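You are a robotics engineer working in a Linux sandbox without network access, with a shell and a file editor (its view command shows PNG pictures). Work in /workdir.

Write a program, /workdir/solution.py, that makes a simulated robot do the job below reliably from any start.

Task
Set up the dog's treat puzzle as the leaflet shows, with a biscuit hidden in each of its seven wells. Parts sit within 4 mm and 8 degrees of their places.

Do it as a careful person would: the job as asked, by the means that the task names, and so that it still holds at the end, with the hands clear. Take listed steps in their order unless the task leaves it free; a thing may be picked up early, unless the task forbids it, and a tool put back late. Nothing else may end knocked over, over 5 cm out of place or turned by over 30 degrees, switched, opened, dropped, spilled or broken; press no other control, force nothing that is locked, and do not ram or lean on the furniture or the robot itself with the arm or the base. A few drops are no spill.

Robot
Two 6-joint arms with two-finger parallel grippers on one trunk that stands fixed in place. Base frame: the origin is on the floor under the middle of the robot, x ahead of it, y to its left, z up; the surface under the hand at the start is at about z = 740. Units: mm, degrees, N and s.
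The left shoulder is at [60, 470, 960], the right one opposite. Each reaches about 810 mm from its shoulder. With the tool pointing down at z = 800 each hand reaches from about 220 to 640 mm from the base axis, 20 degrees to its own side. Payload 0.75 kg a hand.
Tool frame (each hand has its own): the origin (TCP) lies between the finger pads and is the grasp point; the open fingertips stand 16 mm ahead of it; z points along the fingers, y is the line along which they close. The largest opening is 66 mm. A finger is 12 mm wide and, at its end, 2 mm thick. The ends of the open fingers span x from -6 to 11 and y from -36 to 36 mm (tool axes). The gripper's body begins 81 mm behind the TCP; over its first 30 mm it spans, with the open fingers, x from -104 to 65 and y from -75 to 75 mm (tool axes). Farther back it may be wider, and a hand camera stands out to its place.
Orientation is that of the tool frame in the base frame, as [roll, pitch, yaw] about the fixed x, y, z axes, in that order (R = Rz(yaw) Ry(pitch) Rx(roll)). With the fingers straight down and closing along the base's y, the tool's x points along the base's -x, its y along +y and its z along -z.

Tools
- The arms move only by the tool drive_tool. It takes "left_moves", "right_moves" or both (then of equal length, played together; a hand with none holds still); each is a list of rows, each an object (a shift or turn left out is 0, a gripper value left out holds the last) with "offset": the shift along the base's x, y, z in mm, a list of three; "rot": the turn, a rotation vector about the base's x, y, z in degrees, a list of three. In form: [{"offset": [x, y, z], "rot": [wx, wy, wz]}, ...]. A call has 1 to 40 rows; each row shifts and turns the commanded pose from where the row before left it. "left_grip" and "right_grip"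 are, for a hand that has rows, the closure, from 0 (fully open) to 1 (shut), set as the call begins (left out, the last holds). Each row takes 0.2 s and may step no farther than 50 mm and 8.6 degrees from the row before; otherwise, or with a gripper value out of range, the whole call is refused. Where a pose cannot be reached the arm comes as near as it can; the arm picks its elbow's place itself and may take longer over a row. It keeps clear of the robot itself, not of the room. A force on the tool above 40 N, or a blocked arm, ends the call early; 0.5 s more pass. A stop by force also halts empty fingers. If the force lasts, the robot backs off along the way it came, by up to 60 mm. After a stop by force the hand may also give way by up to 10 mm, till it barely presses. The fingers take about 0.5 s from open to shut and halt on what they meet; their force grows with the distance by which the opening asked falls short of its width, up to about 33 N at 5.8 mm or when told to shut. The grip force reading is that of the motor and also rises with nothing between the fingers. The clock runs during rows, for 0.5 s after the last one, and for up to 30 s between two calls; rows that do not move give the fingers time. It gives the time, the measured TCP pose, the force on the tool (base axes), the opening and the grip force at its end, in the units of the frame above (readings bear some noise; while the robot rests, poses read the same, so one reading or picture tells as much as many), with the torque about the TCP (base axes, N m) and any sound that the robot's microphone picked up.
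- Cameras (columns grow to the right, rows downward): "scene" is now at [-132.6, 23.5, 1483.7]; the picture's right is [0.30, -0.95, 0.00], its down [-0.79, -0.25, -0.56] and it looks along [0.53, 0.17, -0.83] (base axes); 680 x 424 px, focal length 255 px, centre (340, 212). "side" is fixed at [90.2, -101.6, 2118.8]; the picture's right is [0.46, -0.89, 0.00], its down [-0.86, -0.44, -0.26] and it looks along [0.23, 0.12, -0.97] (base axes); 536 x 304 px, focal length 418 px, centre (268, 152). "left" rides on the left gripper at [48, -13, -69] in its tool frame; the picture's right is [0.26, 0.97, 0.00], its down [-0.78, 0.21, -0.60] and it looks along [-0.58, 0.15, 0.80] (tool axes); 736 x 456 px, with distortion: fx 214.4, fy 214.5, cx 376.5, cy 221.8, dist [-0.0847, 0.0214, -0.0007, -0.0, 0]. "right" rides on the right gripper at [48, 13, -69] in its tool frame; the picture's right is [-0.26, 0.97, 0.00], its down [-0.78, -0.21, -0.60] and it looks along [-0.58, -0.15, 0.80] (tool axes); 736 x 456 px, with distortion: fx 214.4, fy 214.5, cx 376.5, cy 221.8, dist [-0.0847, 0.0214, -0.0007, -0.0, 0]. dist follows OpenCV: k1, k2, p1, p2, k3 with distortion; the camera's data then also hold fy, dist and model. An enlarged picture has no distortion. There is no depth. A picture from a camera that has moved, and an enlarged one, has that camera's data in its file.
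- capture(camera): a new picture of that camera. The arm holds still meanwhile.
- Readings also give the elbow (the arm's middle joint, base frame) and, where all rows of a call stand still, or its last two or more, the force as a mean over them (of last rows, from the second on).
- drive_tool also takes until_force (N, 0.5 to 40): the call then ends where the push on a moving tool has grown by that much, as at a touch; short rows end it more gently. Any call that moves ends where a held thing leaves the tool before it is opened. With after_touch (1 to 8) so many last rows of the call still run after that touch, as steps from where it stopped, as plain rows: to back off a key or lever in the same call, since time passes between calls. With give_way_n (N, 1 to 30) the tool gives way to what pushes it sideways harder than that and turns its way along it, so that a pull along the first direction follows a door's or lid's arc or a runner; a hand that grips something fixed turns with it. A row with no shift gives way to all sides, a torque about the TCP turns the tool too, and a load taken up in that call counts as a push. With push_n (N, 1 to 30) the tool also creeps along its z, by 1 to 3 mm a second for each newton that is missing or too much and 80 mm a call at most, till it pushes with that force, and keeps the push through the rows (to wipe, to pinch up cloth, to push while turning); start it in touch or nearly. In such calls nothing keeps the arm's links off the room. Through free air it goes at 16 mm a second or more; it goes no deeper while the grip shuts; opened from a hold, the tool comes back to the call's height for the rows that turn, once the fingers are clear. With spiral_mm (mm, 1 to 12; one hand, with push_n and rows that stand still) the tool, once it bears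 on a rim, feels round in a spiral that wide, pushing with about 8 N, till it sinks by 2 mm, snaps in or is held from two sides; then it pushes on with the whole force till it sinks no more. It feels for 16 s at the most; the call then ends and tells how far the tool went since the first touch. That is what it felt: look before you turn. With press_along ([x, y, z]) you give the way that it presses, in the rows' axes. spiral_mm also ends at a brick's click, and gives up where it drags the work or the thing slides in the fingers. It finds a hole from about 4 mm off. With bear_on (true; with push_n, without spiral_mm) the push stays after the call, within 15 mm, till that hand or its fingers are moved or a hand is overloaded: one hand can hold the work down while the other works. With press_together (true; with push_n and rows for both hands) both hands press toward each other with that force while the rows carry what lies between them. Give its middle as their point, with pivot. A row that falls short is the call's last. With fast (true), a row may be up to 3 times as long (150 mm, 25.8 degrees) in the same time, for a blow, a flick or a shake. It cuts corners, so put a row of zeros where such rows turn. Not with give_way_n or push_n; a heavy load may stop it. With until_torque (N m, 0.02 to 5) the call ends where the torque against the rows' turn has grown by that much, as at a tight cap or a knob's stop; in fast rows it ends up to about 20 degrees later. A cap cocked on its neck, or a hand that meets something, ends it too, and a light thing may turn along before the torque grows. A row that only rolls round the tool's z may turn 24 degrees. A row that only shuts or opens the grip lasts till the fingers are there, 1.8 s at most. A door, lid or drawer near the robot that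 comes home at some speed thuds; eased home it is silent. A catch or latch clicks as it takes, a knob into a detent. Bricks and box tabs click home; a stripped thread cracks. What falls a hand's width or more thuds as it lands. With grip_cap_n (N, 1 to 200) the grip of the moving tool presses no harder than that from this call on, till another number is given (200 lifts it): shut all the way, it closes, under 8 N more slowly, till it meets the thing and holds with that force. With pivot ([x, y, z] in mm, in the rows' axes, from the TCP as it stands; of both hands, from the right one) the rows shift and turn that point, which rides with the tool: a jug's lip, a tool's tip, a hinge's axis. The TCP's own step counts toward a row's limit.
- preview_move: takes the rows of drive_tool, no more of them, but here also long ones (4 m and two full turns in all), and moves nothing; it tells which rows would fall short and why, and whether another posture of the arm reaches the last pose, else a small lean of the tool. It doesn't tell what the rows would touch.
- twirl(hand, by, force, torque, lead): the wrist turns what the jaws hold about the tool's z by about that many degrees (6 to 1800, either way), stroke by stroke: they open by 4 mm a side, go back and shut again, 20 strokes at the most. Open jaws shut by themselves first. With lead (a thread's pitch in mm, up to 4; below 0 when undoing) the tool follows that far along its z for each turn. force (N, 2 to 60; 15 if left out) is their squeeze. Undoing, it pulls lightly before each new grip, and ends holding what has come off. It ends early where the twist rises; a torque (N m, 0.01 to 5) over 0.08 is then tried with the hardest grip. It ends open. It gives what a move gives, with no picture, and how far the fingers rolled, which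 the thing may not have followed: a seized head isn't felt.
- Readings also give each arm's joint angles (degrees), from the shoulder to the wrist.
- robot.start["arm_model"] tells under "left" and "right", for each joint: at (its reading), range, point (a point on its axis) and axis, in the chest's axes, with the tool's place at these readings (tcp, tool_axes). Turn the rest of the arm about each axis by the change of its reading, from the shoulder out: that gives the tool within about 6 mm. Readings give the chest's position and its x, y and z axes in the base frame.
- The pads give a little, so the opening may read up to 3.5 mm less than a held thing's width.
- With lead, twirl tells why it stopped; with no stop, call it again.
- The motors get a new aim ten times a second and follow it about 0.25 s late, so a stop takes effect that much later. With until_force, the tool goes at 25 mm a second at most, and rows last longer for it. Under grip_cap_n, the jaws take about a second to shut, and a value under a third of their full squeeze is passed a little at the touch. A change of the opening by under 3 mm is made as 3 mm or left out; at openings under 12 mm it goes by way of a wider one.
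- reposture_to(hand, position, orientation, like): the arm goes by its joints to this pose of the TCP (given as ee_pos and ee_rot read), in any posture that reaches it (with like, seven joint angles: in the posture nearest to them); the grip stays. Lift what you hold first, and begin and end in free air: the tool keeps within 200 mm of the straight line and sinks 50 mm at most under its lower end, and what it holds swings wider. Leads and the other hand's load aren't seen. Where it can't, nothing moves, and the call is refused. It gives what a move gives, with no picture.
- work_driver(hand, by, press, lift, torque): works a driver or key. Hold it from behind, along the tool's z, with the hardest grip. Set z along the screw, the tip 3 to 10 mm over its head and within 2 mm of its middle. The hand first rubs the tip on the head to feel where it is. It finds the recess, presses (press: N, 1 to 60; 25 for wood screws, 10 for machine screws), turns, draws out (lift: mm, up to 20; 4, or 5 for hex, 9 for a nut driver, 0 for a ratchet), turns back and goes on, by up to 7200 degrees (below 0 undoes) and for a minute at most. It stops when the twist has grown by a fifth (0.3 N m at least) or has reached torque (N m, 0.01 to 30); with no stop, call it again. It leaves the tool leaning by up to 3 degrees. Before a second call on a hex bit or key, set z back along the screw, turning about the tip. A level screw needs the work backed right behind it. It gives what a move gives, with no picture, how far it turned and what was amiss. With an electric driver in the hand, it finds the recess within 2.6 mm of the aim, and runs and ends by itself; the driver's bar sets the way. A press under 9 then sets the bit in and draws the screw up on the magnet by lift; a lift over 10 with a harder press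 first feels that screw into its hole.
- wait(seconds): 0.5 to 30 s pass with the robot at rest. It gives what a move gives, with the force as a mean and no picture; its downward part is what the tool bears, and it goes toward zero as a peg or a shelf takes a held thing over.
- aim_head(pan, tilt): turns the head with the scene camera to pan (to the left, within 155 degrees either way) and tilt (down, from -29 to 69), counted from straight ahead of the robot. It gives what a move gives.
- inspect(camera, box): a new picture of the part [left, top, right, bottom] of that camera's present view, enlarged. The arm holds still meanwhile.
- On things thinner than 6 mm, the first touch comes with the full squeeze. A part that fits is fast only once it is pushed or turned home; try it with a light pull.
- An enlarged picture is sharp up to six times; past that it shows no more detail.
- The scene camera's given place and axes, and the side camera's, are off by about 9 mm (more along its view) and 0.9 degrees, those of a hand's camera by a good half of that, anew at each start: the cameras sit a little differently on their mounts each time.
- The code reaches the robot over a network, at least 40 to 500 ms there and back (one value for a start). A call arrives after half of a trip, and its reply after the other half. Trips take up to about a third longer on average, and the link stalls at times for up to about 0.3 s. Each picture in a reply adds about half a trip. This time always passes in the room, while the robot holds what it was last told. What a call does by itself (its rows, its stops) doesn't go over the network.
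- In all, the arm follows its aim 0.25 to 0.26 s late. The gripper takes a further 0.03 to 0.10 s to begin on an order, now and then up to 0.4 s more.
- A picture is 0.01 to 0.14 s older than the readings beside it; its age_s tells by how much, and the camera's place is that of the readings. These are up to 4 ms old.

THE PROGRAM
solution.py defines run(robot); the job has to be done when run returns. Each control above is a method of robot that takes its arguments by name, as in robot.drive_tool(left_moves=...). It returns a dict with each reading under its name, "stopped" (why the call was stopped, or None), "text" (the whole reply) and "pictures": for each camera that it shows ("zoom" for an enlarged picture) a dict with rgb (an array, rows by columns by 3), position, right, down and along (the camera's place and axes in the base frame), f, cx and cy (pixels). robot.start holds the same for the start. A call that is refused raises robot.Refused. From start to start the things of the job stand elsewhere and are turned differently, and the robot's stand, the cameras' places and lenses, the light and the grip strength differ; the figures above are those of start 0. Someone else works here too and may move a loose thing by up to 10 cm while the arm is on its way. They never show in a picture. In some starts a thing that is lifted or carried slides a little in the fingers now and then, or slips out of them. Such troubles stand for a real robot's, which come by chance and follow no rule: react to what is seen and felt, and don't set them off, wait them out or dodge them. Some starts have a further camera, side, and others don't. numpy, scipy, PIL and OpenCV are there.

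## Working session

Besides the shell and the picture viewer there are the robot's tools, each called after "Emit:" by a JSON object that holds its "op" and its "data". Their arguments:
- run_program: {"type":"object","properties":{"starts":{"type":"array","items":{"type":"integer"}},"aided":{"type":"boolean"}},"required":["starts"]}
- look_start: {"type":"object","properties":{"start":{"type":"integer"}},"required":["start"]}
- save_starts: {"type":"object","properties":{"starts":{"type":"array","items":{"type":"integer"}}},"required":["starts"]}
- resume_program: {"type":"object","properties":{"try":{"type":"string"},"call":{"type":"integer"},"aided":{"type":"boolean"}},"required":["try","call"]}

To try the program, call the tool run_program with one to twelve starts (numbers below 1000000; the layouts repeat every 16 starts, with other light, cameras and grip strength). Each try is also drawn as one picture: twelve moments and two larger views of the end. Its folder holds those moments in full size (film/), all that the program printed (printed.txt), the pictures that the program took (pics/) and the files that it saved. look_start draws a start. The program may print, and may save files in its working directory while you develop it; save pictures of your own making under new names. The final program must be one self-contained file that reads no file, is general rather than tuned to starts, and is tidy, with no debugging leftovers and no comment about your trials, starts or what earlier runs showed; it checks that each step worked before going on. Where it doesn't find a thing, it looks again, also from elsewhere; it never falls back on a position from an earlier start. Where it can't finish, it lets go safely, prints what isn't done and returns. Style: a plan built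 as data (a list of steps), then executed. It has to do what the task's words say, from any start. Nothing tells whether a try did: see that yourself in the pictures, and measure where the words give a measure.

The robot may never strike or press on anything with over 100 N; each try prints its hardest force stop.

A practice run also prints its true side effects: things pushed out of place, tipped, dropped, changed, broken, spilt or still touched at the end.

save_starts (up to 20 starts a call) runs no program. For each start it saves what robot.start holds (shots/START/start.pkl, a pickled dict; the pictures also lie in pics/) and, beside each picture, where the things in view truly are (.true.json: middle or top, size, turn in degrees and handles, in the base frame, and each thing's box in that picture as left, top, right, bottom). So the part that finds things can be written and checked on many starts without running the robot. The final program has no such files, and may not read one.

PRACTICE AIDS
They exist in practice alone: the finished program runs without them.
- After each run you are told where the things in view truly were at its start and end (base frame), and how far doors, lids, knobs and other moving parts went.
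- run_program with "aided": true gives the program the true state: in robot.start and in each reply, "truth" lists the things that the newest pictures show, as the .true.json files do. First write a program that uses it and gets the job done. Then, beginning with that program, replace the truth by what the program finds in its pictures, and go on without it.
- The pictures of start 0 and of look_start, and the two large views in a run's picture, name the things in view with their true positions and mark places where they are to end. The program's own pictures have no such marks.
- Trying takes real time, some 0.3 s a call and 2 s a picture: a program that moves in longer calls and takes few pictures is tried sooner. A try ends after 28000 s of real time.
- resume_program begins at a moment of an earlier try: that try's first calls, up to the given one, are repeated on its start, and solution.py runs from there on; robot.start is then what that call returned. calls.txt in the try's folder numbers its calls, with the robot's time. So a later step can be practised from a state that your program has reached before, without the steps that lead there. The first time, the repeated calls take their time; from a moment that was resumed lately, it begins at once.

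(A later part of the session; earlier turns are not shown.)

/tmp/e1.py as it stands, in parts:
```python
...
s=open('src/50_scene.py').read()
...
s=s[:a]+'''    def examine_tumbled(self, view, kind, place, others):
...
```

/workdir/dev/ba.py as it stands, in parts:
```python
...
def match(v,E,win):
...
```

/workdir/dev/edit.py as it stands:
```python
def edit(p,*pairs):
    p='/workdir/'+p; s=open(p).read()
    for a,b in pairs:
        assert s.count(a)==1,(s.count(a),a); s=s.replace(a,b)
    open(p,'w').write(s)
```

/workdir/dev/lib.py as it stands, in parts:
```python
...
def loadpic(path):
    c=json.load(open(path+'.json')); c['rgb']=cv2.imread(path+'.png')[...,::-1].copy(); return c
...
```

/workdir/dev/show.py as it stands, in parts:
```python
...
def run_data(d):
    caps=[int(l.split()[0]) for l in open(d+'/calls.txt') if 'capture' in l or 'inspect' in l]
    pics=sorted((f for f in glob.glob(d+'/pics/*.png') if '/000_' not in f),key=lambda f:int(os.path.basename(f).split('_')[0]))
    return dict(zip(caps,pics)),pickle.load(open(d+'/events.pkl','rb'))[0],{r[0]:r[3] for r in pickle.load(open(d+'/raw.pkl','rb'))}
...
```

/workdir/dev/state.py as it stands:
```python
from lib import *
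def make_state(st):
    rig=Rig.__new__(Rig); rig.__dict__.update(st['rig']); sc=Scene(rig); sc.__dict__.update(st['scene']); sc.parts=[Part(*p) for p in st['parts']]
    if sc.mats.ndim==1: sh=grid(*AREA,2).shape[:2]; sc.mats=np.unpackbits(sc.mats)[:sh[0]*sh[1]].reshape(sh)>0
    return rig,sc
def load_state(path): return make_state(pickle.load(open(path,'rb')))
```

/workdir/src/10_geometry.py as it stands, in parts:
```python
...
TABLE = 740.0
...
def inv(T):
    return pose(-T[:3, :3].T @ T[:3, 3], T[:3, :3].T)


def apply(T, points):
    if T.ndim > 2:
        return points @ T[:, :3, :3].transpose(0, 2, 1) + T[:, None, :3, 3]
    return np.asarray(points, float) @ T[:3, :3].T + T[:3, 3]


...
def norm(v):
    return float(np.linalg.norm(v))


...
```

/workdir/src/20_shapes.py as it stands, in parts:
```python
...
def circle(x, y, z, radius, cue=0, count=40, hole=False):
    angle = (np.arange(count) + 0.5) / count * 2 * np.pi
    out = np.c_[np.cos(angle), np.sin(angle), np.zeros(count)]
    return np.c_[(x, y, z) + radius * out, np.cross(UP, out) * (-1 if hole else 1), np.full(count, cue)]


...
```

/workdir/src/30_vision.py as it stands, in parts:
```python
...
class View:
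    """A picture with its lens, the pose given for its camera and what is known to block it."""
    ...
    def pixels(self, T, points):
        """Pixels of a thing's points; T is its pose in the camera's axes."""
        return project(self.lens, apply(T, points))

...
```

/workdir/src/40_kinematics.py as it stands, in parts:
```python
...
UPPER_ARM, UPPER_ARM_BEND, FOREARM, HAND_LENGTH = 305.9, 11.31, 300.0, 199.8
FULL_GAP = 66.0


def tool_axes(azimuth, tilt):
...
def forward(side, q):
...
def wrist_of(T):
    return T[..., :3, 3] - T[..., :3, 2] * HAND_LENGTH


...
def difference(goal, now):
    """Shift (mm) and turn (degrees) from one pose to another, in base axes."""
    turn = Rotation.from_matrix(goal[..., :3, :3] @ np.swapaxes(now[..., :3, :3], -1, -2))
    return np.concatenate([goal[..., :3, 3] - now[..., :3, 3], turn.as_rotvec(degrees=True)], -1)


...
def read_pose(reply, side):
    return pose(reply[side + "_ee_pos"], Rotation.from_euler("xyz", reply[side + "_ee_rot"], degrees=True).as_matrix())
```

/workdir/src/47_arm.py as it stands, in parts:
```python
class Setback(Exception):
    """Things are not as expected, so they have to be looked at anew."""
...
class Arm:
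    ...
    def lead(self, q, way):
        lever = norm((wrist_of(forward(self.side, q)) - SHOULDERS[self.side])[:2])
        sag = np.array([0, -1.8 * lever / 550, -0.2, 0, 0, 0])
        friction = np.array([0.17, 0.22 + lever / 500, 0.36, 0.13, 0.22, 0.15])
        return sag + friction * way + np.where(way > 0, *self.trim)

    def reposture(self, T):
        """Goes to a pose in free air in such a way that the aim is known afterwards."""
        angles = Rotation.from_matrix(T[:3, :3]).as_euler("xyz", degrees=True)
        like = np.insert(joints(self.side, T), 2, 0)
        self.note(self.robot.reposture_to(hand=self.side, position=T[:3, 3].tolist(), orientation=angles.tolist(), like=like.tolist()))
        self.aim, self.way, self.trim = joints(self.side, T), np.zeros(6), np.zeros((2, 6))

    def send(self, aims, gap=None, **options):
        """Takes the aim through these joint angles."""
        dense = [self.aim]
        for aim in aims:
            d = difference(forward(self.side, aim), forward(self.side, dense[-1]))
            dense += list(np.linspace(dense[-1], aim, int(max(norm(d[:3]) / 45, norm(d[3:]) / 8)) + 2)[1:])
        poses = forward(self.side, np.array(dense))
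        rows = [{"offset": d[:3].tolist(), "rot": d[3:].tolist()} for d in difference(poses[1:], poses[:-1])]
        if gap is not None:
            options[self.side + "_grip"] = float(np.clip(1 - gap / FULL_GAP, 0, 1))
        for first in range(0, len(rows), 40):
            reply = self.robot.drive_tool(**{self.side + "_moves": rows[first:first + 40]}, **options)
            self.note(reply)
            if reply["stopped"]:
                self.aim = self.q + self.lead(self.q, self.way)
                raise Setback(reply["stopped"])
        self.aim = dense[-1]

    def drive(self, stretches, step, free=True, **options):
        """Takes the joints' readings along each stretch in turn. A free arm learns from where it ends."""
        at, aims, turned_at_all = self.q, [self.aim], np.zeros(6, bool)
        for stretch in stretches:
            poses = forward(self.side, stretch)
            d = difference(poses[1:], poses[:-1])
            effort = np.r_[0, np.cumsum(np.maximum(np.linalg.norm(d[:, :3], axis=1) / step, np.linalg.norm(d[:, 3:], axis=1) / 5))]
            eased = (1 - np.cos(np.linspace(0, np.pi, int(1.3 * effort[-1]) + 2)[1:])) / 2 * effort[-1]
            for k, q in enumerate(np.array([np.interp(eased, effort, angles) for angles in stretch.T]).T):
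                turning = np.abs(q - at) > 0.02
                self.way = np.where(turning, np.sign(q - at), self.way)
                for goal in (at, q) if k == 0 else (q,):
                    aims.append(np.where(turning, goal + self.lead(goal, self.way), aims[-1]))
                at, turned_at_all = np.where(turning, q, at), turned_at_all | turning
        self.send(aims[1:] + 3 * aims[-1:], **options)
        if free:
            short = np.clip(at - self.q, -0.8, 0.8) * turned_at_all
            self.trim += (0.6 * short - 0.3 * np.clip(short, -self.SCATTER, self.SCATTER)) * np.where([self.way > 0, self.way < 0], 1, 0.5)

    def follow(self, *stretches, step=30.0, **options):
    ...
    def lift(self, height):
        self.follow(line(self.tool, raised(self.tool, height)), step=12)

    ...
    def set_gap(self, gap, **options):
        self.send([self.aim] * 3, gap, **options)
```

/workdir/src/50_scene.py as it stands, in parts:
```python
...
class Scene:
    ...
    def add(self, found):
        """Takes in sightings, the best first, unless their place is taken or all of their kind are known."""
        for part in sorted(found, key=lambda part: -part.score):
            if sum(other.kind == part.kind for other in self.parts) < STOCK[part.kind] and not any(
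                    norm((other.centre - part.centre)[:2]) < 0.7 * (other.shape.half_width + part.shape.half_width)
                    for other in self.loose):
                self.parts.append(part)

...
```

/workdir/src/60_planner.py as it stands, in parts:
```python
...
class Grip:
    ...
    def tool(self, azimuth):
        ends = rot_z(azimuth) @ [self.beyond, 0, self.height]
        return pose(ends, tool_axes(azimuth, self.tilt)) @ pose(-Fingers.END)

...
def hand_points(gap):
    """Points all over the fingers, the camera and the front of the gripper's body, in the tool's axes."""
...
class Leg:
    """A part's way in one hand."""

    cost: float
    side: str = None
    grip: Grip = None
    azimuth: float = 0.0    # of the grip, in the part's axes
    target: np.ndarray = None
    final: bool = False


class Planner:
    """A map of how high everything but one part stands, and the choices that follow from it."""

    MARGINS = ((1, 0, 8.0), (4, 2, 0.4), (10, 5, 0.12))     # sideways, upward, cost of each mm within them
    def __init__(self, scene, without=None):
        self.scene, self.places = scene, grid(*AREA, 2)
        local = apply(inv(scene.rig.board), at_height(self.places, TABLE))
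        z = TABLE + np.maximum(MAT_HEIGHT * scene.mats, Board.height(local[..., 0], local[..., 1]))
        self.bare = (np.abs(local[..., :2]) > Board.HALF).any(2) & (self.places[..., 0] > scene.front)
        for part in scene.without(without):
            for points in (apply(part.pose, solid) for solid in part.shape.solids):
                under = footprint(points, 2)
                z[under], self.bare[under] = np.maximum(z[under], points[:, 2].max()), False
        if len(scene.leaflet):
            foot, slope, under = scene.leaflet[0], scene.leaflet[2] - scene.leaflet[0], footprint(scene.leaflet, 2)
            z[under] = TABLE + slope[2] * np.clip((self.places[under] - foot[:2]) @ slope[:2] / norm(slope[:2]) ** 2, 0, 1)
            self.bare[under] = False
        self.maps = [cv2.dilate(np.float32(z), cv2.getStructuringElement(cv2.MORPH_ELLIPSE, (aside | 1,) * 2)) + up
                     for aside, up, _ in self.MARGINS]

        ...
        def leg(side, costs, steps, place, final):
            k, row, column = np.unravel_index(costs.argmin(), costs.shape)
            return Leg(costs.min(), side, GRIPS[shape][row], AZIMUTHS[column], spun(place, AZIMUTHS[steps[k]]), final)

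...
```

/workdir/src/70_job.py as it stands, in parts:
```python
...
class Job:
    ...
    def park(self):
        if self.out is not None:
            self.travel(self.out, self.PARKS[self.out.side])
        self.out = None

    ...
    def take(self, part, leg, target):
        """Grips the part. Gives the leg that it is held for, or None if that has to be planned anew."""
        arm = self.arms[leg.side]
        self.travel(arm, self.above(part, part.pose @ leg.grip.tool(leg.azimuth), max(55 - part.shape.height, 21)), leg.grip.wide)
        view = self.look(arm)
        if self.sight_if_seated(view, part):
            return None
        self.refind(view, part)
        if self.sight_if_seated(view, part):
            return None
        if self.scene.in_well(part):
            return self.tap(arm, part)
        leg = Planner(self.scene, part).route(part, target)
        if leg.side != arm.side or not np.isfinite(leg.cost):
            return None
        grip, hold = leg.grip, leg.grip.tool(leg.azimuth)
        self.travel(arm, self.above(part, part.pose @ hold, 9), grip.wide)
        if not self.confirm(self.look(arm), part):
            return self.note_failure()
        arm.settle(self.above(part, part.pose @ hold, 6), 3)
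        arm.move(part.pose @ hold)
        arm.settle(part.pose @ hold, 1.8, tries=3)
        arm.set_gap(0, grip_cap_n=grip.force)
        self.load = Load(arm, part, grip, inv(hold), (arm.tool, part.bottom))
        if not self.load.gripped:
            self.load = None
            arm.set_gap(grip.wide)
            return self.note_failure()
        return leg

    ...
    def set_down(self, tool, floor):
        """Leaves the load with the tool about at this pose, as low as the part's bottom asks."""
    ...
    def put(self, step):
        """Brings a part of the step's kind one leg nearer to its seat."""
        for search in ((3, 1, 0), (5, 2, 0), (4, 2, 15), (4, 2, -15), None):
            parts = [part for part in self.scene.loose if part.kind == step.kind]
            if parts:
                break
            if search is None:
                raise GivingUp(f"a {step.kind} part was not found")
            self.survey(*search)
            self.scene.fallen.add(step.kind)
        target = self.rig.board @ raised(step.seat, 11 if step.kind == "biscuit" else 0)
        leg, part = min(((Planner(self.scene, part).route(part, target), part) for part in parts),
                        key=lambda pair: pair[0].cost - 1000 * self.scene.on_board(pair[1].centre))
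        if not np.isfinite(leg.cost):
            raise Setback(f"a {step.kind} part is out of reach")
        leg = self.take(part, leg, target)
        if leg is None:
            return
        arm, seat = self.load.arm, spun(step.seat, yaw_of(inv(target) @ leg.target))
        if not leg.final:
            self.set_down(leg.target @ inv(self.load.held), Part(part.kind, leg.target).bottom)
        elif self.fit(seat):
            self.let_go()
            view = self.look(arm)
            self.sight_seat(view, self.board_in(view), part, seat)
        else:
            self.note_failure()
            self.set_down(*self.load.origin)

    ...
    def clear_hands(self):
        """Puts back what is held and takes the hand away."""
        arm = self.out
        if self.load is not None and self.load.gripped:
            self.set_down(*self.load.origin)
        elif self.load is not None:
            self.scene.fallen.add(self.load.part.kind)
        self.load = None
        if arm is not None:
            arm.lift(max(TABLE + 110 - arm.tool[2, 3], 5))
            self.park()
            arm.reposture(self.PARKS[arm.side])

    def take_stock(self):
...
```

View /workdir/runs/015_start9/film.png

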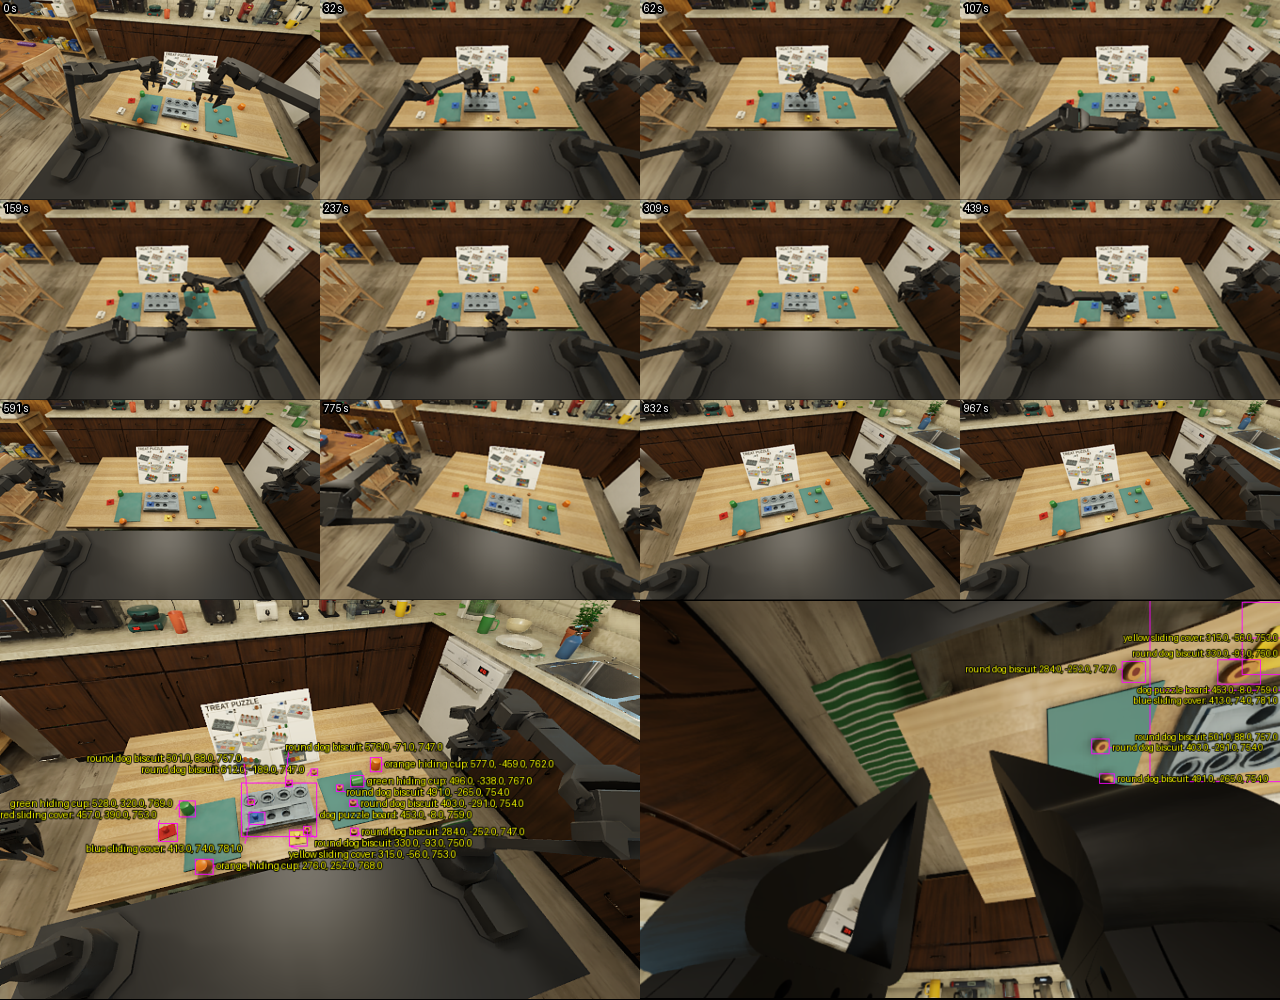

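```bash
cd /workdir && cat > dev/rep.py <<'EOF'
import pickle,sys,re
raw=pickle.load(open('/workdir/runs/'+sys.argv[1]+'/raw.pkl','rb'))
want=[int(a) for a in sys.argv[2:]]
for n,name,kw,r in raw:
    extra=[l for l in r['text'].split('\n') if not re.match(r'(time_s|left_|right_|chest|head pan)',l) and l.strip()]
    if (n in want) or (not want and extra): print(n,name,len(kw.get('left_moves',kw.get('right_moves',[]))),' | '.join(extra)[:600])
EOF
python3 dev/rep.py 015_start9 | cut -c1-520 | head -20; python3 dev/rep.py 015_start14 30 32 37 90 91 92| cut -c1-520; for r in runs/013* runs/014*; do echo $r $(python3 dev/rep.py $(basename $r) | cut -d' ' -f2,4-14 | sed -E 's/[0-9]+/N/g' | sort | uniq -c | tr '\n' ';'); done | cut -c1-400
```

```text
11 drive_tool 30 left joints allow a turn about the tool's z of: [170.0, -170.0]
13 drive_tool 22 left joints allow a turn about the tool's z of: [220.0, -120.0]
15 drive_tool 35 left joints allow a turn about the tool's z of: [120.0, -220.0]
17 drive_tool 24 left joints allow a turn about the tool's z of: [170.0, -170.0]
19 drive_tool 32 left joints allow a turn about the tool's z of: [160.0, -190.0]
20 drive_tool 32 right joints allow a turn about the tool's z of: [170.0, -170.0]
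22 drive_tool 21 right joints allow a turn about the tool's z of: [220.0, -120.0]
24 drive_tool 35 right joints allow a turn about the tool's z of: [120.0, -220.0]
26 drive_tool 24 right joints allow a turn about the tool's z of: [170.0, -170.0]
28 drive_tool 32 right joints allow a turn about the tool's z of: [180.0, -160.0]
29 drive_tool 40 left joints allow a turn about the tool's z of: [120.0, -90.0]
30 drive_tool 2 left joints allow a turn about the tool's z of: [120.0, -90.0]
32 drive_tool 9 left joints allow a turn about the tool's z of: [100.0, -80.0]
34 drive_tool 7 left joints allow a turn about the tool's z of: [90.0, -80.0]
35 drive_tool 5 left joints allow a turn about the tool's z of: [90.0, -80.0]
36 drive_tool 3 left joints allow a turn about the tool's z of: [90.0, -80.0]
37 drive_tool 40 left hand out of reach, approached as far as the arm can: row 29 (row 29: the arm would meet the robot's body; short by 4.0 mm and 4.0 degrees) | left joints allow a turn about the tool's z of: [10.0, -180.0]
38 drive_tool 9 left hand out of reach, approached as far as the arm can: row 5 (row 5: the arm would meet the robot's body; short by 10.0 mm and 0.0 degrees) | left joints allow a turn about the tool's z of: [10.0, -180.0]
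40 drive_tool 21 left hand out of reach, approached as far as the arm can: row 13 (row 13: the arm would meet the robot's body; short by 7.0 mm and 5.0 degrees) | left joints allow a turn about the tool's z of: [10.0, 0.0]
41 drive_tool 29 left hand out of reach, approached as far as the arm can: row 8 (row 8: joint 2 at its end (1 is at the shoulder); short by 6.0 mm and 6.0 degrees) | left joints allow a turn about the tool's z of: [90.0, -100.0]
30 drive_tool 4 left hand out of reach, approached as far as the arm can: row 1 (row 1: the arm would meet the robot's body; short by 13.0 mm and 0.0 degrees) | left joints allow a turn about the tool's z of: [0.0, -40.0]
32 drive_tool 10 left hand out of reach, approached as far as the arm can: row 4 (row 4: the arm would meet the robot's body; short by 7.0 mm and 0.0 degrees) | left joints allow a turn about the tool's z of: [20.0, -40.0]
37 drive_tool 13 left hand out of reach, approached as far as the arm can: row 8 (row 8: the arm would meet the robot's body; short by 4.0 mm and 0.0 degrees) | left joints allow a turn about the tool's z of: [0.0, -40.0]
90 drive_tool 14 left hand out of reach, approached as far as the arm can: row 4 (row 4: joint 2 at its end (1 is at the shoulder); short by 31.0 mm and 2.0 degrees) | left joints allow a turn about the tool's z of: [150.0, -190.0]
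91 drive_tool 24 left hand out of reach, approached as far as the arm can: row 1 (row 1: joint 2 at its end (1 is at the shoulder); short by 26.0 mm and 6.0 degrees) | left joints allow a turn about the tool's z of: [150.0, -190.0]
92 drive_tool 27 left hand out of reach, approached as far as the arm can: row 1 (row 1: joint 2 at its end (1 is at the shoulder); short by 41.0 mm and 2.0 degrees) | left joints allow a turn about the tool's z of: [150.0, -190.0]
runs/013_start0 76 drive_tool left joints allow a turn about the tool's z of: [N.N,; 164 drive_tool right joints allow a turn about the tool's z of: [N.N,;
runs/013_start1 63 drive_tool left joints allow a turn about the tool's z of: [N.N,; 264 drive_tool right joints allow a turn about the tool's z of: [N.N,;
runs/013_start2 70 drive_tool left joints allow a turn about the tool's z of: [N.N,; 260 drive_tool right joints allow a turn about the tool's z of: [N.N,;
runs/013_start3 88 drive_tool left joints allow a turn about the tool's z of: [N.N,; 165 drive_tool right joints allow a turn about the tool's z of: [N.N,;
runs/013_start4 5 drive_tool left joints allow a turn about the tool's z of: [N.N,; 133 drive_tool right joints allow a turn about the tool's z of: [N.N,;
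runs/013_start5 370 drive_tool left joints allow a turn about the tool's z of: [N.N,; 71 drive_tool right joints allow a turn about the tool's z of: [N.N,;
runs/013_start6 140 drive_tool left joints allow a turn about the tool's z of: [N.N,; 222 drive_tool right joints allow a turn about the tool's z of: [N.N,;
runs/013_start7 114 drive_tool left joints allow a turn about the tool's z of: [N.N,; 135 drive_tool right joints allow a turn about the tool's z of: [N.N,;
runs/014_start10 106 drive_tool left joints allow a turn about the tool's z of: [N.N,; 168 drive_tool right joints allow a turn about the tool's z of: [N.N,;
runs/014_start11 156 drive_tool left joints allow a turn about the tool's z of: [N.N,; 106 drive_tool right joints allow a turn about the tool's z of: [N.N,;
runs/014_start12 172 drive_tool left joints allow a turn about the tool's z of: [N.N,; 142 drive_tool right joints allow a turn about the tool's z of: [N.N,;
runs/014_start13 104 drive_tool left joints allow a turn about the tool's z of: [N.N,; 165 drive_tool right joints allow a turn about the tool's z of: [N.N,;
runs/014_start14 3 drive_tool left hand out of reach, approached as far as the arm; 133 drive_tool left joints allow a turn about the tool's z of: [N.N,; 128 drive_tool right joints allow a turn about the tool's z of: [N.N,;
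runs/014_start15 50 drive_tool left joints allow a turn about the tool's z of: [N.N,; 198 drive_tool right joints allow a turn about the tool's z of: [N.N,;
runs/014_start8 96 drive_tool left joints allow a turn about the tool's z of: [N.N,; 132 drive_tool right joints allow a turn about the tool's z of: [N.N,;
runs/014_start9 93 drive_tool left joints allow a turn about the tool's z of: [N.N,; 133 drive_tool right joints allow a turn about the tool's z of: [N.N,;
```

```bash
cd /workdir && python3 dev/rep.py 014_start14 | grep "out of reach" | cut -c1-300; python3 - <<'EOF'
import sys; sys.path.insert(0,'/workdir/dev')
from lib import *
# commanded pose vs read pose after out-of-reach replies; geometry where the body is met
for run in ('015_start9','015_start14','014_start14'):
    raw=pickle.load(open(f'/workdir/runs/{run}/raw.pkl','rb'))
    for n,name,kw,r in raw:
        if "meet the robot" in r['text']:
            side='left' if 'left_moves' in kw else 'right'
            T=read_pose(r,side); P=apply(T,hand_points(40)); w=wrist_of(T)
            i=np.argmin(P[:,0]); 
            low=P[P[:,2]<800]
            print(run,n,T[:3,3].round(),'wrist',w.round(),'elbow',r[side+'_elbow'],'minx',P[i].round(),'low minx',low[:,0].min().round() if len(low) else None)
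EOF
ls shots/0/pics; python3 -c "
import pickle;s=pickle.load(open('/workdir/shots/0/start.pkl','rb'));print(s.keys());print(s['arm_model']['left'])"
```

```text
62 drive_tool 7 left hand out of reach, approached as far as the arm can: row 3 (row 3: the arm would meet the robot's body; short by 4.0 mm and 0.0 degrees) | left joints allow a turn about the tool's z of: [0.0, -130.0]
63 drive_tool 6 left hand out of reach, approached as far as the arm can: row 3 (row 3: the arm would meet the robot's body; short by 3.0 mm and 0.0 degrees) | left joints allow a turn about the tool's z of: [0.0, -130.0]
65 drive_tool 5 left hand out of reach, approached as far as the arm can: row 2 (row 2: the arm would meet the robot's body; short by 4.0 mm and 0.0 degrees) | left joints allow a turn about the tool's z of: [0.0, -130.0]
015_start9 37 [294. -13. 804.] wrist [177. -61. 959.] elbow [118.9, 201.1, 1093.0] minx [140.  34. 909.] low minx 178.0
015_start9 38 [294. -13. 803.] wrist [178. -61. 959.] elbow [119.9, 201.1, 1092.1] minx [142.  35. 911.] low minx 175.0
015_start9 40 [296. -34. 792.] wrist [168. -68. 942.] elbow [115.1, 194.0, 1078.9] minx [122.   3. 866.] low minx 182.0
015_start14 30 [ 248. -146.  826.] wrist [113. -90. 962.] elbow [86.9, 187.2, 1073.1] minx [  65. -156.  883.] low minx None
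015_start14 32 [ 250. -148.  825.] wrist [115. -91. 962.] elbow [88.0, 186.9, 1072.1] minx [  67. -157.  883.] low minx None
015_start14 37 [ 256. -156.  829.] wrist [118. -90. 957.] elbow [90.0, 186.9, 1071.0] minx [  71. -160.  882.] low minx None
015_start14 38 [ 255. -163.  828.] wrist [121. -90. 957.] elbow [91.0, 186.1, 1069.2] minx [  71. -162.  885.] low minx None
015_start14 39 [ 250. -164.  828.] wrist [118. -91. 958.] elbow [89.0, 186.0, 1070.1] minx [  68. -163.  887.] low minx None
015_start14 40 [ 253. -163.  828.] wrist [119. -90. 957.] elbow [90.2, 185.8, 1069.8] minx [  70. -164.  886.] low minx None
015_start14 46 [ 257. -154.  827.] wrist [121. -92. 959.] elbow [91.0, 186.0, 1069.1] minx [  73. -162.  883.] low minx None
015_start14 52 [ 255. -163.  828.] wrist [120. -91. 956.] elbow [91.0, 185.9, 1068.0] minx [  72. -164.  884.] low minx None
015_start14 53 [ 254. -165.  830.] wrist [118. -91. 955.] elbow [89.9, 185.9, 1069.2] minx [  70. -164.  884.] low minx None
015_start14 55 [ 253. -165.  830.] wrist [117. -91. 955.] elbow [89.2, 186.0, 1069.2] minx [  69. -165.  884.] low minx None
015_start14 60 [ 256. -153.  828.] wrist [119. -90. 959.] elbow [90.0, 186.9, 1071.0] minx [  72. -160.  883.] low minx None
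015_start14 65 [ 252. -162.  827.] wrist [120. -90. 958.] elbow [89.9, 185.9, 1071.0] minx [  70. -162.  886.] low minx None
015_start14 66 [ 252. -164.  829.] wrist [117. -89. 955.] elbow [88.9, 185.8, 1070.9] minx [  68. -163.  884.] low minx None
015_start14 69 [ 253. -164.  831.] wrist [115. -88. 954.] elbow [87.9, 186.9, 1072.1] minx [  67. -162.  881.] low minx None
014_start14 62 [ 265. -146.  772.] wrist [231. -65. 952.] elbow [147.0, 198.0, 1069.1] minx [144. -46. 882.] low minx 209.0
014_start14 63 [ 264. -146.  771.] wrist [231. -65. 950.] elbow [147.0, 198.0, 1069.1] minx [143. -46. 881.] low minx 208.0
014_start14 65 [ 264. -145.  770.] wrist [230. -65. 950.] elbow [146.9, 197.3, 1068.0] minx [142. -45. 880.] low minx 208.0
000_left.json
000_left.png
000_left.true.json
000_right.json
000_right.png
000_right.true.json
000_scene.json
000_scene.png
000_scene.true.json
000_side.json
000_side.png
000_side.true.json
dict_keys(['stopped', 'text', 'time_s', 'left_ee_pos', 'left_ee_rot', 'left_wrist_force', 'left_moment', 'left_finger_gap', 'left_gripper_force', 'left_joint angles', 'left_elbow', 'right_ee_pos', 'right_ee_rot', 'right_wrist_force', 'right_moment', 'right_finger_gap', 'right_gripper_force', 'right_joint angles', 'right_elbow', 'chest position', 'chest axes', 'head pan, tilt', 'pictures', 'arm_model'])
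{'at': [60.04, 13.24, 0.01, 72.86, 0.04, 94.63, 60.02], 'range': [[-175.0, 175.0], [-104.0, 70.0], [0.0, 0.0], [2.0, 178.0], [-175.0, 175.0], [-105.0, 126.0], [-175.0, 175.0]], 'point': [[60.0, 470.0, -48.1], [60.0, 470.0, 0.0], [60.0, 470.0, 0.0], [123.3, 360.2, 278.4], [222.9, 187.4, 292.0], [272.7, 100.9, 298.8], [272.0, 102.0, 194.0]], 'axis': [[0.0, 0.0, -1.0], [0.8664, 0.4994, 0.0], [0.0, 0.0, 0.0], [0.8664, 0.4994, 0.0], [-0.4982, 0.8644, -0.068], [0.8664, 0.4993, -0.0007], [0.007, -0.0107, 0.9999]], 'slides': [False, False, False, False, False, False, False], 'tcp': [271.4, 103.1, 99.0], 'tool_axes': [[-1.0, -0.0004, 0.0062], [-0.0003, 0.9999, 0.0107], [-0.0062, 0.0107, -0.9999]]}
```

View /workdir/start0/pics/000_side.png

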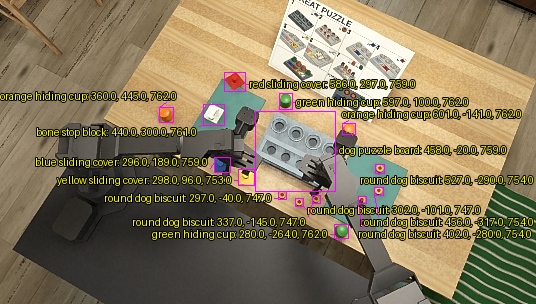

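```bash
cd /workdir && python3 - <<'EOF'
import sys; sys.path.insert(0,'/workdir/dev')
from lib import *
hits=[];free=[]
for d in sorted(glob.glob('runs/01[345]_*')):
    raw=pickle.load(open(d+'/raw.pkl','rb'))
    for n,name,kw,r in raw:
        if name!='drive_tool': continue
        side='left' if 'left_moves' in kw else 'right'
        T=read_pose(r,side); P=apply(T,hand_points(round(r[side+'_finger_gap'])))
        prof=[P[P[:,0]<X,2].min() if (P[:,0]<X).any() else 1200 for X in range(140,260,10)]
        (hits if "meet the robot" in r['text'] else free).append((d[5:],n,prof,T))
print('X   ',np.arange(140,260,10))
for h in hits[:6]+hits[-3:]: print(h[0],h[1],np.array(h[2]).round().astype(int))
F=np.array([f[2] for f in free if f[0][:3]!='015']); print('free min',F.min(0).round().astype(int))
for f in sorted([f for f in free if f[0][:3]!='015'],key=lambda f:f[2][6])[:6]: print(f[0],f[1],np.array(f[2]).round().astype(int))
# platform front edge in the scene picture, for assumed heights
st=pickle.load(open('shots/9/start.pkl','rb'))
EOF
python3 - <<'EOF'
import sys; sys.path.insert(0,'/workdir/dev')
from show import *
pics,ev,raw=run_data('runs/014_start14'); print(list(pics.items())[:2])
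f=list(pics.values())[0]; p=loadpic(f[:-4]); v=View('scene',p)
im=v.rgb[...,::-1].copy(); im=cv2.resize(im,None,fx=2,fy=2)
for X,Z,c in ((180,833,(0,0,255)),(200,833,(0,255,0)),(160,833,(255,0,0))):
    u=v.pixels(inv(v.given),np.array([[X,y,Z] for y in range(-600,601,50)],float))
    for q in u: cv2.circle(im,tuple((q*2).astype(int)),2,c,-1)
cv2.imwrite('/workdir/pics/m1.png',(255*(im[300:]/255.)**.6).astype(np.uint8))
EOF
```

```text
X    [140 150 160 170 180 190 200 210 220 230 240 250]
014_start14 62 [1200  855  808  808  808  808  808  796  790  777  766  755]
014_start14 63 [1200  854  807  807  807  807  803  795  788  776  764  753]
014_start14 65 [1200  853  806  806  806  806  803  794  788  769  763  752]
015_start14 30 [826 826 818 818 818 818 818 818 818 818 813 810]
015_start14 32 [827 827 818 818 818 818 818 818 818 818 816 810]
015_start14 37 [827 826 825 818 817 816 816 816 816 816 816 816]
015_start9 37 [1200  909  886  886  785  785  785  785  785  785  785  785]
015_start9 38 [1200  911  888  888  783  783  783  783  783  783  783  783]
015_start9 40 [866 844 844 821 802 796 789 787 787 787 787 787]
free min [846 845 805 805 803 788 785 777 777 768 756 744]
013_start7 369 [846 845 825 824 803 788 785 777 777 777 777 777]
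013_start7 368 [847 847 826 825 804 789 787 778 778 778 778 778]
013_start7 367 [856 855 834 833 812 796 794 785 785 785 785 785]
014_start8 138 [887 859 831 809 809 809 797 797 797 796 784 771]
014_start8 140 [888 860 832 810 810 810 797 797 797 797 796 784]
014_start8 139 [888 860 832 810 810 810 797 797 797 796 796 771]
[(4, 'runs/014_start14/pics/005_scene.png'), (5, 'runs/014_start14/pics/006_zoom.png')]
```

View /workdir/pics/m1.png

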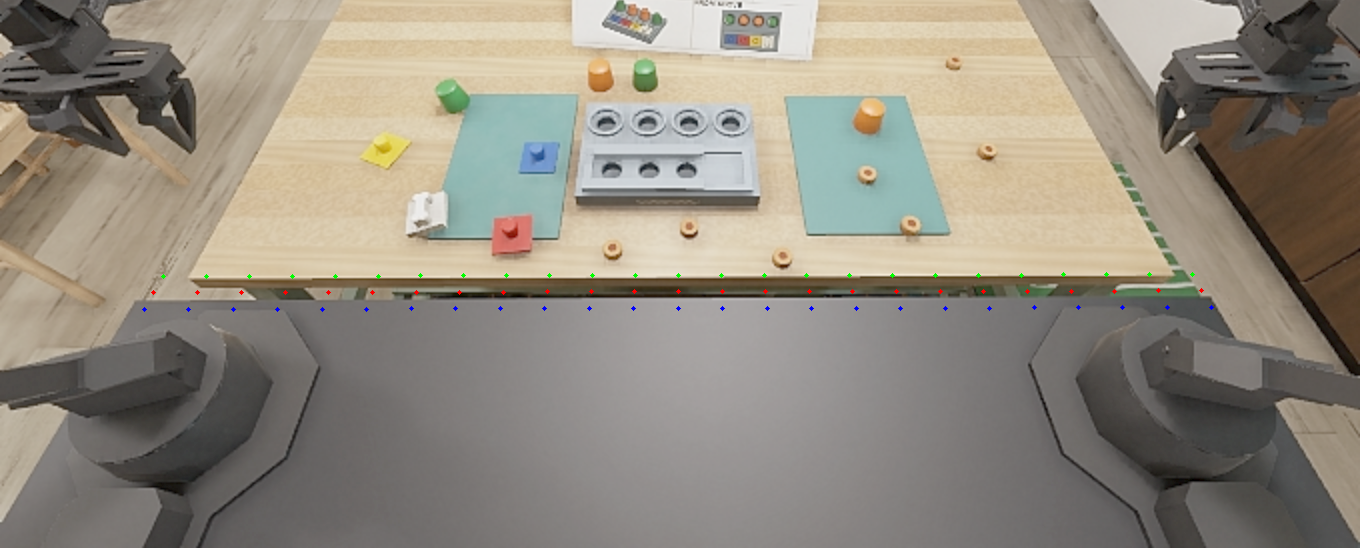

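```bash
cd /workdir && python3 dev/rep.py 015_start9 41 42 43 44 65 76 77 78 | cut -c1-420; python3 - <<'EOF'
import pickle
raw=pickle.load(open('/workdir/runs/015_start9/raw.pkl','rb'))
for n,name,kw,r in raw:
    if n in (36,37,38,40,41,42,43,44,75,76,77,78): print(n,name,len(kw.get('left_moves',[])),r['time_s'],r['left_ee_pos'],r['left_joint angles'],r['left_finger_gap'])
EOF
dev/sq 015_start9 88 99 "found\|track"
```

```text
41 drive_tool 29 left hand out of reach, approached as far as the arm can: row 8 (row 8: joint 2 at its end (1 is at the shoulder); short by 6.0 mm and 6.0 degrees) | left joints allow a turn about the tool's z of: [90.0, -100.0]
42 drive_tool 3 left joints allow a turn about the tool's z of: [90.0, -100.0]
43 drive_tool 24 left hand out of reach, approached as far as the arm can: row 1 (row 1: joint 2 at its end (1 is at the shoulder); short by 10.0 mm and 7.0 degrees) | left joints allow a turn about the tool's z of: [90.0, -100.0]
44 drive_tool 39 left hand out of reach, approached as far as the arm can: row 1 (row 1: joint 2 at its end (1 is at the shoulder); short by 28.0 mm and 1.0 degrees) | left joints allow a turn about the tool's z of: [90.0, -100.0]
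65 drive_tool 28 right joints allow a turn about the tool's z of: [140.0, -200.0] | stops so far: 1, the hardest at 62 N | stopped in row 25 (right hand): the force on the tool passed its limit at 62 N (the readings are from after the stop); the commanded pose is now the measured one
76 drive_tool 40 left hand out of reach, approached as far as the arm can: row 1 (row 1: joint 2 at its end (1 is at the shoulder); short by 10.0 mm and 2.0 degrees) | left joints allow a turn about the tool's z of: [230.0, -110.0] | stops so far: 1, the hardest at 62 N
77 drive_tool 40 left joints allow a turn about the tool's z of: [40.0, -300.0] | stops so far: 1, the hardest at 62 N
78 drive_tool 5 left joints allow a turn about the tool's z of: [40.0, -300.0] | stops so far: 2, the hardest at 62 N | stopped in row 4 (left hand): the force on the tool passed its limit at 40 N (the readings are from after the stop); the commanded pose is now the measured one
36 drive_tool 3 114.5 [304.8, -109.7, 758.7] [77.4, 59.4, 0.0, 61.8, -52.2, 45.6, 92.9] 25.0
37 drive_tool 40 121.4 [294.0, -13.4, 804.1] [77.5, 53.0, 0.0, 63.6, -40.0, 75.5, -7.7] 25.0
38 drive_tool 9 123.2 [293.5, -12.8, 802.8] [77.4, 53.2, 0.0, 63.3, -39.5, 75.7, -9.8] 25.0
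40 drive_tool 21 127.4 [295.7, -34.0, 792.2] [78.7, 55.9, 0.0, 61.2, -44.0, 72.3, 13.0] 25.0
41 drive_tool 29 129.8 [316.7, -74.4, 802.6] [81.2, 69.9, 0.0, 39.5, -59.2, 82.1, 66.3] 25.0
42 drive_tool 3 131.4 [316.6, -74.7, 802.5] [81.2, 70.2, 0.0, 39.2, -59.5, 82.2, 66.3] 33.0
43 drive_tool 24 132.4 [316.7, -74.1, 803.1] [81.2, 70.1, 0.0, 39.2, -59.6, 82.4, 66.9] 33.0
44 drive_tool 39 133.9 [316.9, -74.5, 802.6] [81.2, 70.4, 0.0, 39.0, -59.7, 82.5, 67.5] 33.0
75 reposture_to 0 238.4 [316.7, -74.5, 801.3] [81.3, 70.5, 0.0, 39.0, -59.8, 82.4, 67.5] 33.0
76 drive_tool 40 240.2 [340.7, -56.7, 814.2] [78.4, 70.3, 0.0, 36.2, -58.0, 86.3, 63.1] 37.0
77 drive_tool 40 249.1 [443.8, 189.1, 803.9] [17.2, 42.4, 0.0, 92.4, 58.1, 65.7, -128.7] 37.0
78 drive_tool 5 250.7 [456.8, 180.9, 795.1] [17.0, 45.4, 0.0, 90.4, 62.6, 65.0, -130.8] 37.2
[89] follow left [572. 435.1 837.2] -> [-1.6 -0.3 -1.7 0.4 0.3 -0.5] q [18. 62. 64. -75. 98. 129.]
[91] move left [1.6 0.3 -11.3 -0.4 -0.3 0.5] -> [0.6 0.2 1.9 0.8 0.1 0.5] F [-6. -1.3 2.6]
[92] move left [-0.6 -0.2 -7.4 -0.8 -0.1 -0.5] -> [-0.4 -0.4 -0.9 0.3 -0. 0.8] F [-6.2 -1.2 3.2]
[93] gap 19 -> 22.1 force 18.8 moved [0.5 0.4 -1.4]
[94] follow left [572.1 435.1 876.6] -> [-0.6 0. -0.8 0.1 0.2 0.1] q [18. 56. 68. -76. 97. 127.]
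[95] follow left [571.5 435.1 880.8] -> [0.2 0.3 -0.2 0.1 -0.2 0. ] q [18. 55. 68. -76. 97. 127.]
[97] follow left [260. 520. 1020.] -> [-1. -1. 0.7 -0.1 0.2 -0.2] q [14. -30. 125. -4. 84. 15.]
[98] reposture [-0. 0.3 -0.5 0.2 0.2 -0.3] time_s: 310.9 | left_ee_pos: [258.7, 519.0, 1018.6] | left_ee_rot: [-179.8, 0.1, 179.8] | left_wrist_force: [-3.1, 0.5, -1.5] | left_moment: [-
```

```bash
cd /workdir
cat > /tmp/e1.py <<'EOF'
import sys; sys.path.insert(0,'dev')
from edit import edit
edit('src/40_kinematics.py',("FULL_GAP = 66.0\n","FULL_GAP = 66.0\nPLATFORM_FRONT, PLATFORM_TOP = 172.0, 830.0     # of the plate that bears the arms\n"))
edit('src/47_arm.py',
('''        dense = [self.aim]
        for aim in aims:
            d = difference(forward(self.side, aim), forward(self.side, dense[-1]))
            dense += list(np.linspace(dense[-1], aim, int(max(norm(d[:3]) / 45, norm(d[3:]) / 8)) + 2)[1:])
        poses = forward(self.side, np.array(dense))
        rows = [{"offset": d[:3].tolist(), "rot": d[3:].tolist()} for d in difference(poses[1:], poses[:-1])]
''','''        poses, rows = forward(self.side, np.array([self.aim, *aims])), []
        for d in difference(poses[1:], poses[:-1]):
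            count = int(max(norm(d[:3]) / 45, norm(d[3:]) / 8)) + 1
            rows += count * [{"offset": (d[:3] / count).tolist(), "rot": (d[3:] / count).tolist()}]
'''),
('''            if reply["stopped"]:
                self.aim = self.q + self.lead(self.q, self.way)
                raise Setback(reply["stopped"])
        self.aim = dense[-1]
''','''            if reply["stopped"] or "out of reach" in reply["text"]:
                self.aim = self.q + self.lead(self.q, self.way)
                raise Setback(reply["stopped"] or "the arm fell short")
        self.aim = aims[-1]
'''),
('''            self.trim += (0.6 * short - 0.3 * np.clip(short, -self.SCATTER, self.SCATTER)) * np.where([self.way > 0, self.way < 0], 1, 0.5)
''','''            lesson = 0.6 * short - 0.3 * np.clip(short, -self.SCATTER, self.SCATTER)
            self.trim = np.clip(self.trim + lesson * np.where([self.way > 0, self.way < 0], 1, 0.5), -2.5, 2.5)
'''))
edit('src/60_planner.py',
('''        self.bare = (np.abs''','''        z[self.places[..., 0] < PLATFORM_FRONT] = PLATFORM_TOP
        self.bare = (np.abs'''),
('''    final: bool = False
''','''    final: bool = False

    @property
    def safe(self):
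        return self.cost < 80
'''))
edit('src/70_job.py',
("if leg.side != arm.side or not np.isfinite(leg.cost):","if leg.side != arm.side or not leg.safe:"),
("        if not np.isfinite(leg.cost):\n","        if not leg.safe:\n"),
('''        arm = self.out
        if self.load is not None and self.load.gripped:
            self.set_down(*self.load.origin)
        elif self.load is not None:
            self.scene.fallen.add(self.load.part.kind)
        self.load = None
        if arm is not None:
            arm.lift(max(TABLE + 110 - arm.tool[2, 3], 5))
            self.park()
            arm.reposture(self.PARKS[arm.side])
''','''        arm, load = self.out, self.load
        if load is not None:
            self.scene.fallen.add(load.part.kind)
            with suppress(Setback):
                if load.gripped:
                    self.set_down(*load.origin)
            self.load = None
        if arm is not None:
            with suppress(Setback):
                arm.set_gap(min(arm.gap + 7, FULL_GAP))
            with suppress(Setback):
                arm.lift(max(TABLE + 110 - arm.tool[2, 3], 5))
                arm.set_gap(FULL_GAP)
                self.park()
            arm.reposture(self.PARKS[arm.side])
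            self.out = None
'''))
EOF
python3 /tmp/e1.py; python3 - <<'EOF'
import sys; sys.path.insert(0,'/workdir/dev')
from lib import *
m=[]
for d in sorted(glob.glob('runs/01[34]_*')):
    ev,ctl=pickle.load(open(d+'/events.pkl','rb')); m.append(np.max([np.abs(c[5]).max(0) for c in ctl],0))
print(np.array(m).max(0))
EOF
grep -h "^\[[0-9]*\] TOOK (" runs/01[34]_*/dev.txt | sed -E 's/.*, ([0-9.]+), (True|False)\)/\1/' | sort -n | tail -8 | tr '\n' ' '; cat dev/plantest.py
```

```text
[0.6  2.05 1.76 0.93 3.77 1.06]
5.6 5.7 5.8 6.3 6.4 6.4 8.7 20.1 from lib import *
log,ctl,st=pickle.load(open(f'runs/006_start14/log.pkl','rb'))
for s in map(int,sys.argv[1:]):
    rig=Rig(st); sc=Scene(rig); B=true_board(s); rig.suppose_board(B[0,3],B[1,3],yaw_of(B)); sc.front=250
    for y in (250,-280): sc.mats|=footprint(slab(310,570,y-90,y+90,0),2)
    sc.parts=[Part(kind_of(t),tpose(t)) for t in truth(s) if 'mat' not in t['name'] and kind_of(t)!='board']; out=[]; t0=time.time()
    for step in leaflet_plan():
        if step.action=='slide': p.pose=rig.board@step.seat; continue
        k=step.kind; T=rig.board@raised(step.seat,11*(k=='biscuit'))
        for n in range(4):
            c=[(Planner(sc,p).route(p,T),p) for p in sc.loose if p.kind==k]; leg,p=min(c,key=lambda c:c[0].cost)
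            if leg.cost>4: out.append(f"{k[:3]}{p.pose[:2,3].round()}:{leg.side[0]}t{leg.grip.tilt}{'e' if leg.grip.width==48 else ''} {leg.cost:.1f}"+('' if leg.final else f'>{leg.target[:2,3].round()}'))
            p.pose=leg.target
            if leg.final: p.seat=step.seat; p.pose=rig.board@p.seat; break
    print(s,round(time.time()-t0),' | '.join(out))
```

```bash
cd /workdir && python3 - <<'EOF'
import sys; sys.path.insert(0,'/workdir/dev')
from lib import *
for d in sorted(glob.glob('runs/01[34]_*')):
    ev,ctl=pickle.load(open(d+'/events.pkl','rb')); a=np.array([np.abs(c[5]).max(0) for c in ctl]); 
    if a.max()>1.3: print(d,a.max(0),[ (ctl[i][0],ctl[i][1]) for i in a.argmax(0)[[1,2,4]]])
EOF
python3 dev/plantest.py 0 1 2 3 4 5 6 7 8 9 10 11 12 13 14 15 | cut -c1-260
```

```text
runs/013_start2 [0.58 2.05 1.76 0.9  3.77 1.06] [(163, 'right'), (169, 'right'), (169, 'right')]
runs/014_start12 [0.6  0.99 1.74 0.93 1.09 0.9 ] [(345, 'left'), (240, 'left'), (459, 'right')]
runs/014_start13 [0.32 0.89 1.43 0.3  1.11 0.54] [(384, 'right'), (384, 'right'), (384, 'right')]
runs/014_start14 [0.44 1.85 0.69 0.27 1.06 0.68] [(70, 'left'), (62, 'left'), (70, 'left')]
0 7 
1 6 gre[699. 220.]:lt30 4.5>[296. -86.]
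2 9 
3 10 bis[ 747. -461.]:rt35 5.0
4 9 bis[ 648. -286.]:rt40 5.9 | bis[ 408. -163.]:rt25 4.3 | blu[725. 202.]:lt45 8.1>[324. -28.]
5 12 bis[ 592. -189.]:rt10 4.6>[348. -34.]
6 9 bis[ 534. -476.]:rt25 4.2
7 8 
8 8 
9 10 
10 9 
11 10 
12 11 bis[ 452. -230.]:rt0 4.4>[362. -20.] | bis[ 726. -237.]:rt40 5.6 | bon[647. 153.]:lt25 5.7>[330. -64.]
13 10 bis[ 441. -545.]:rt0 4.4>[342. -34.]
14 8 gre[603.  51.]:lt30 6.4>[294. -76.]
15 5 
```

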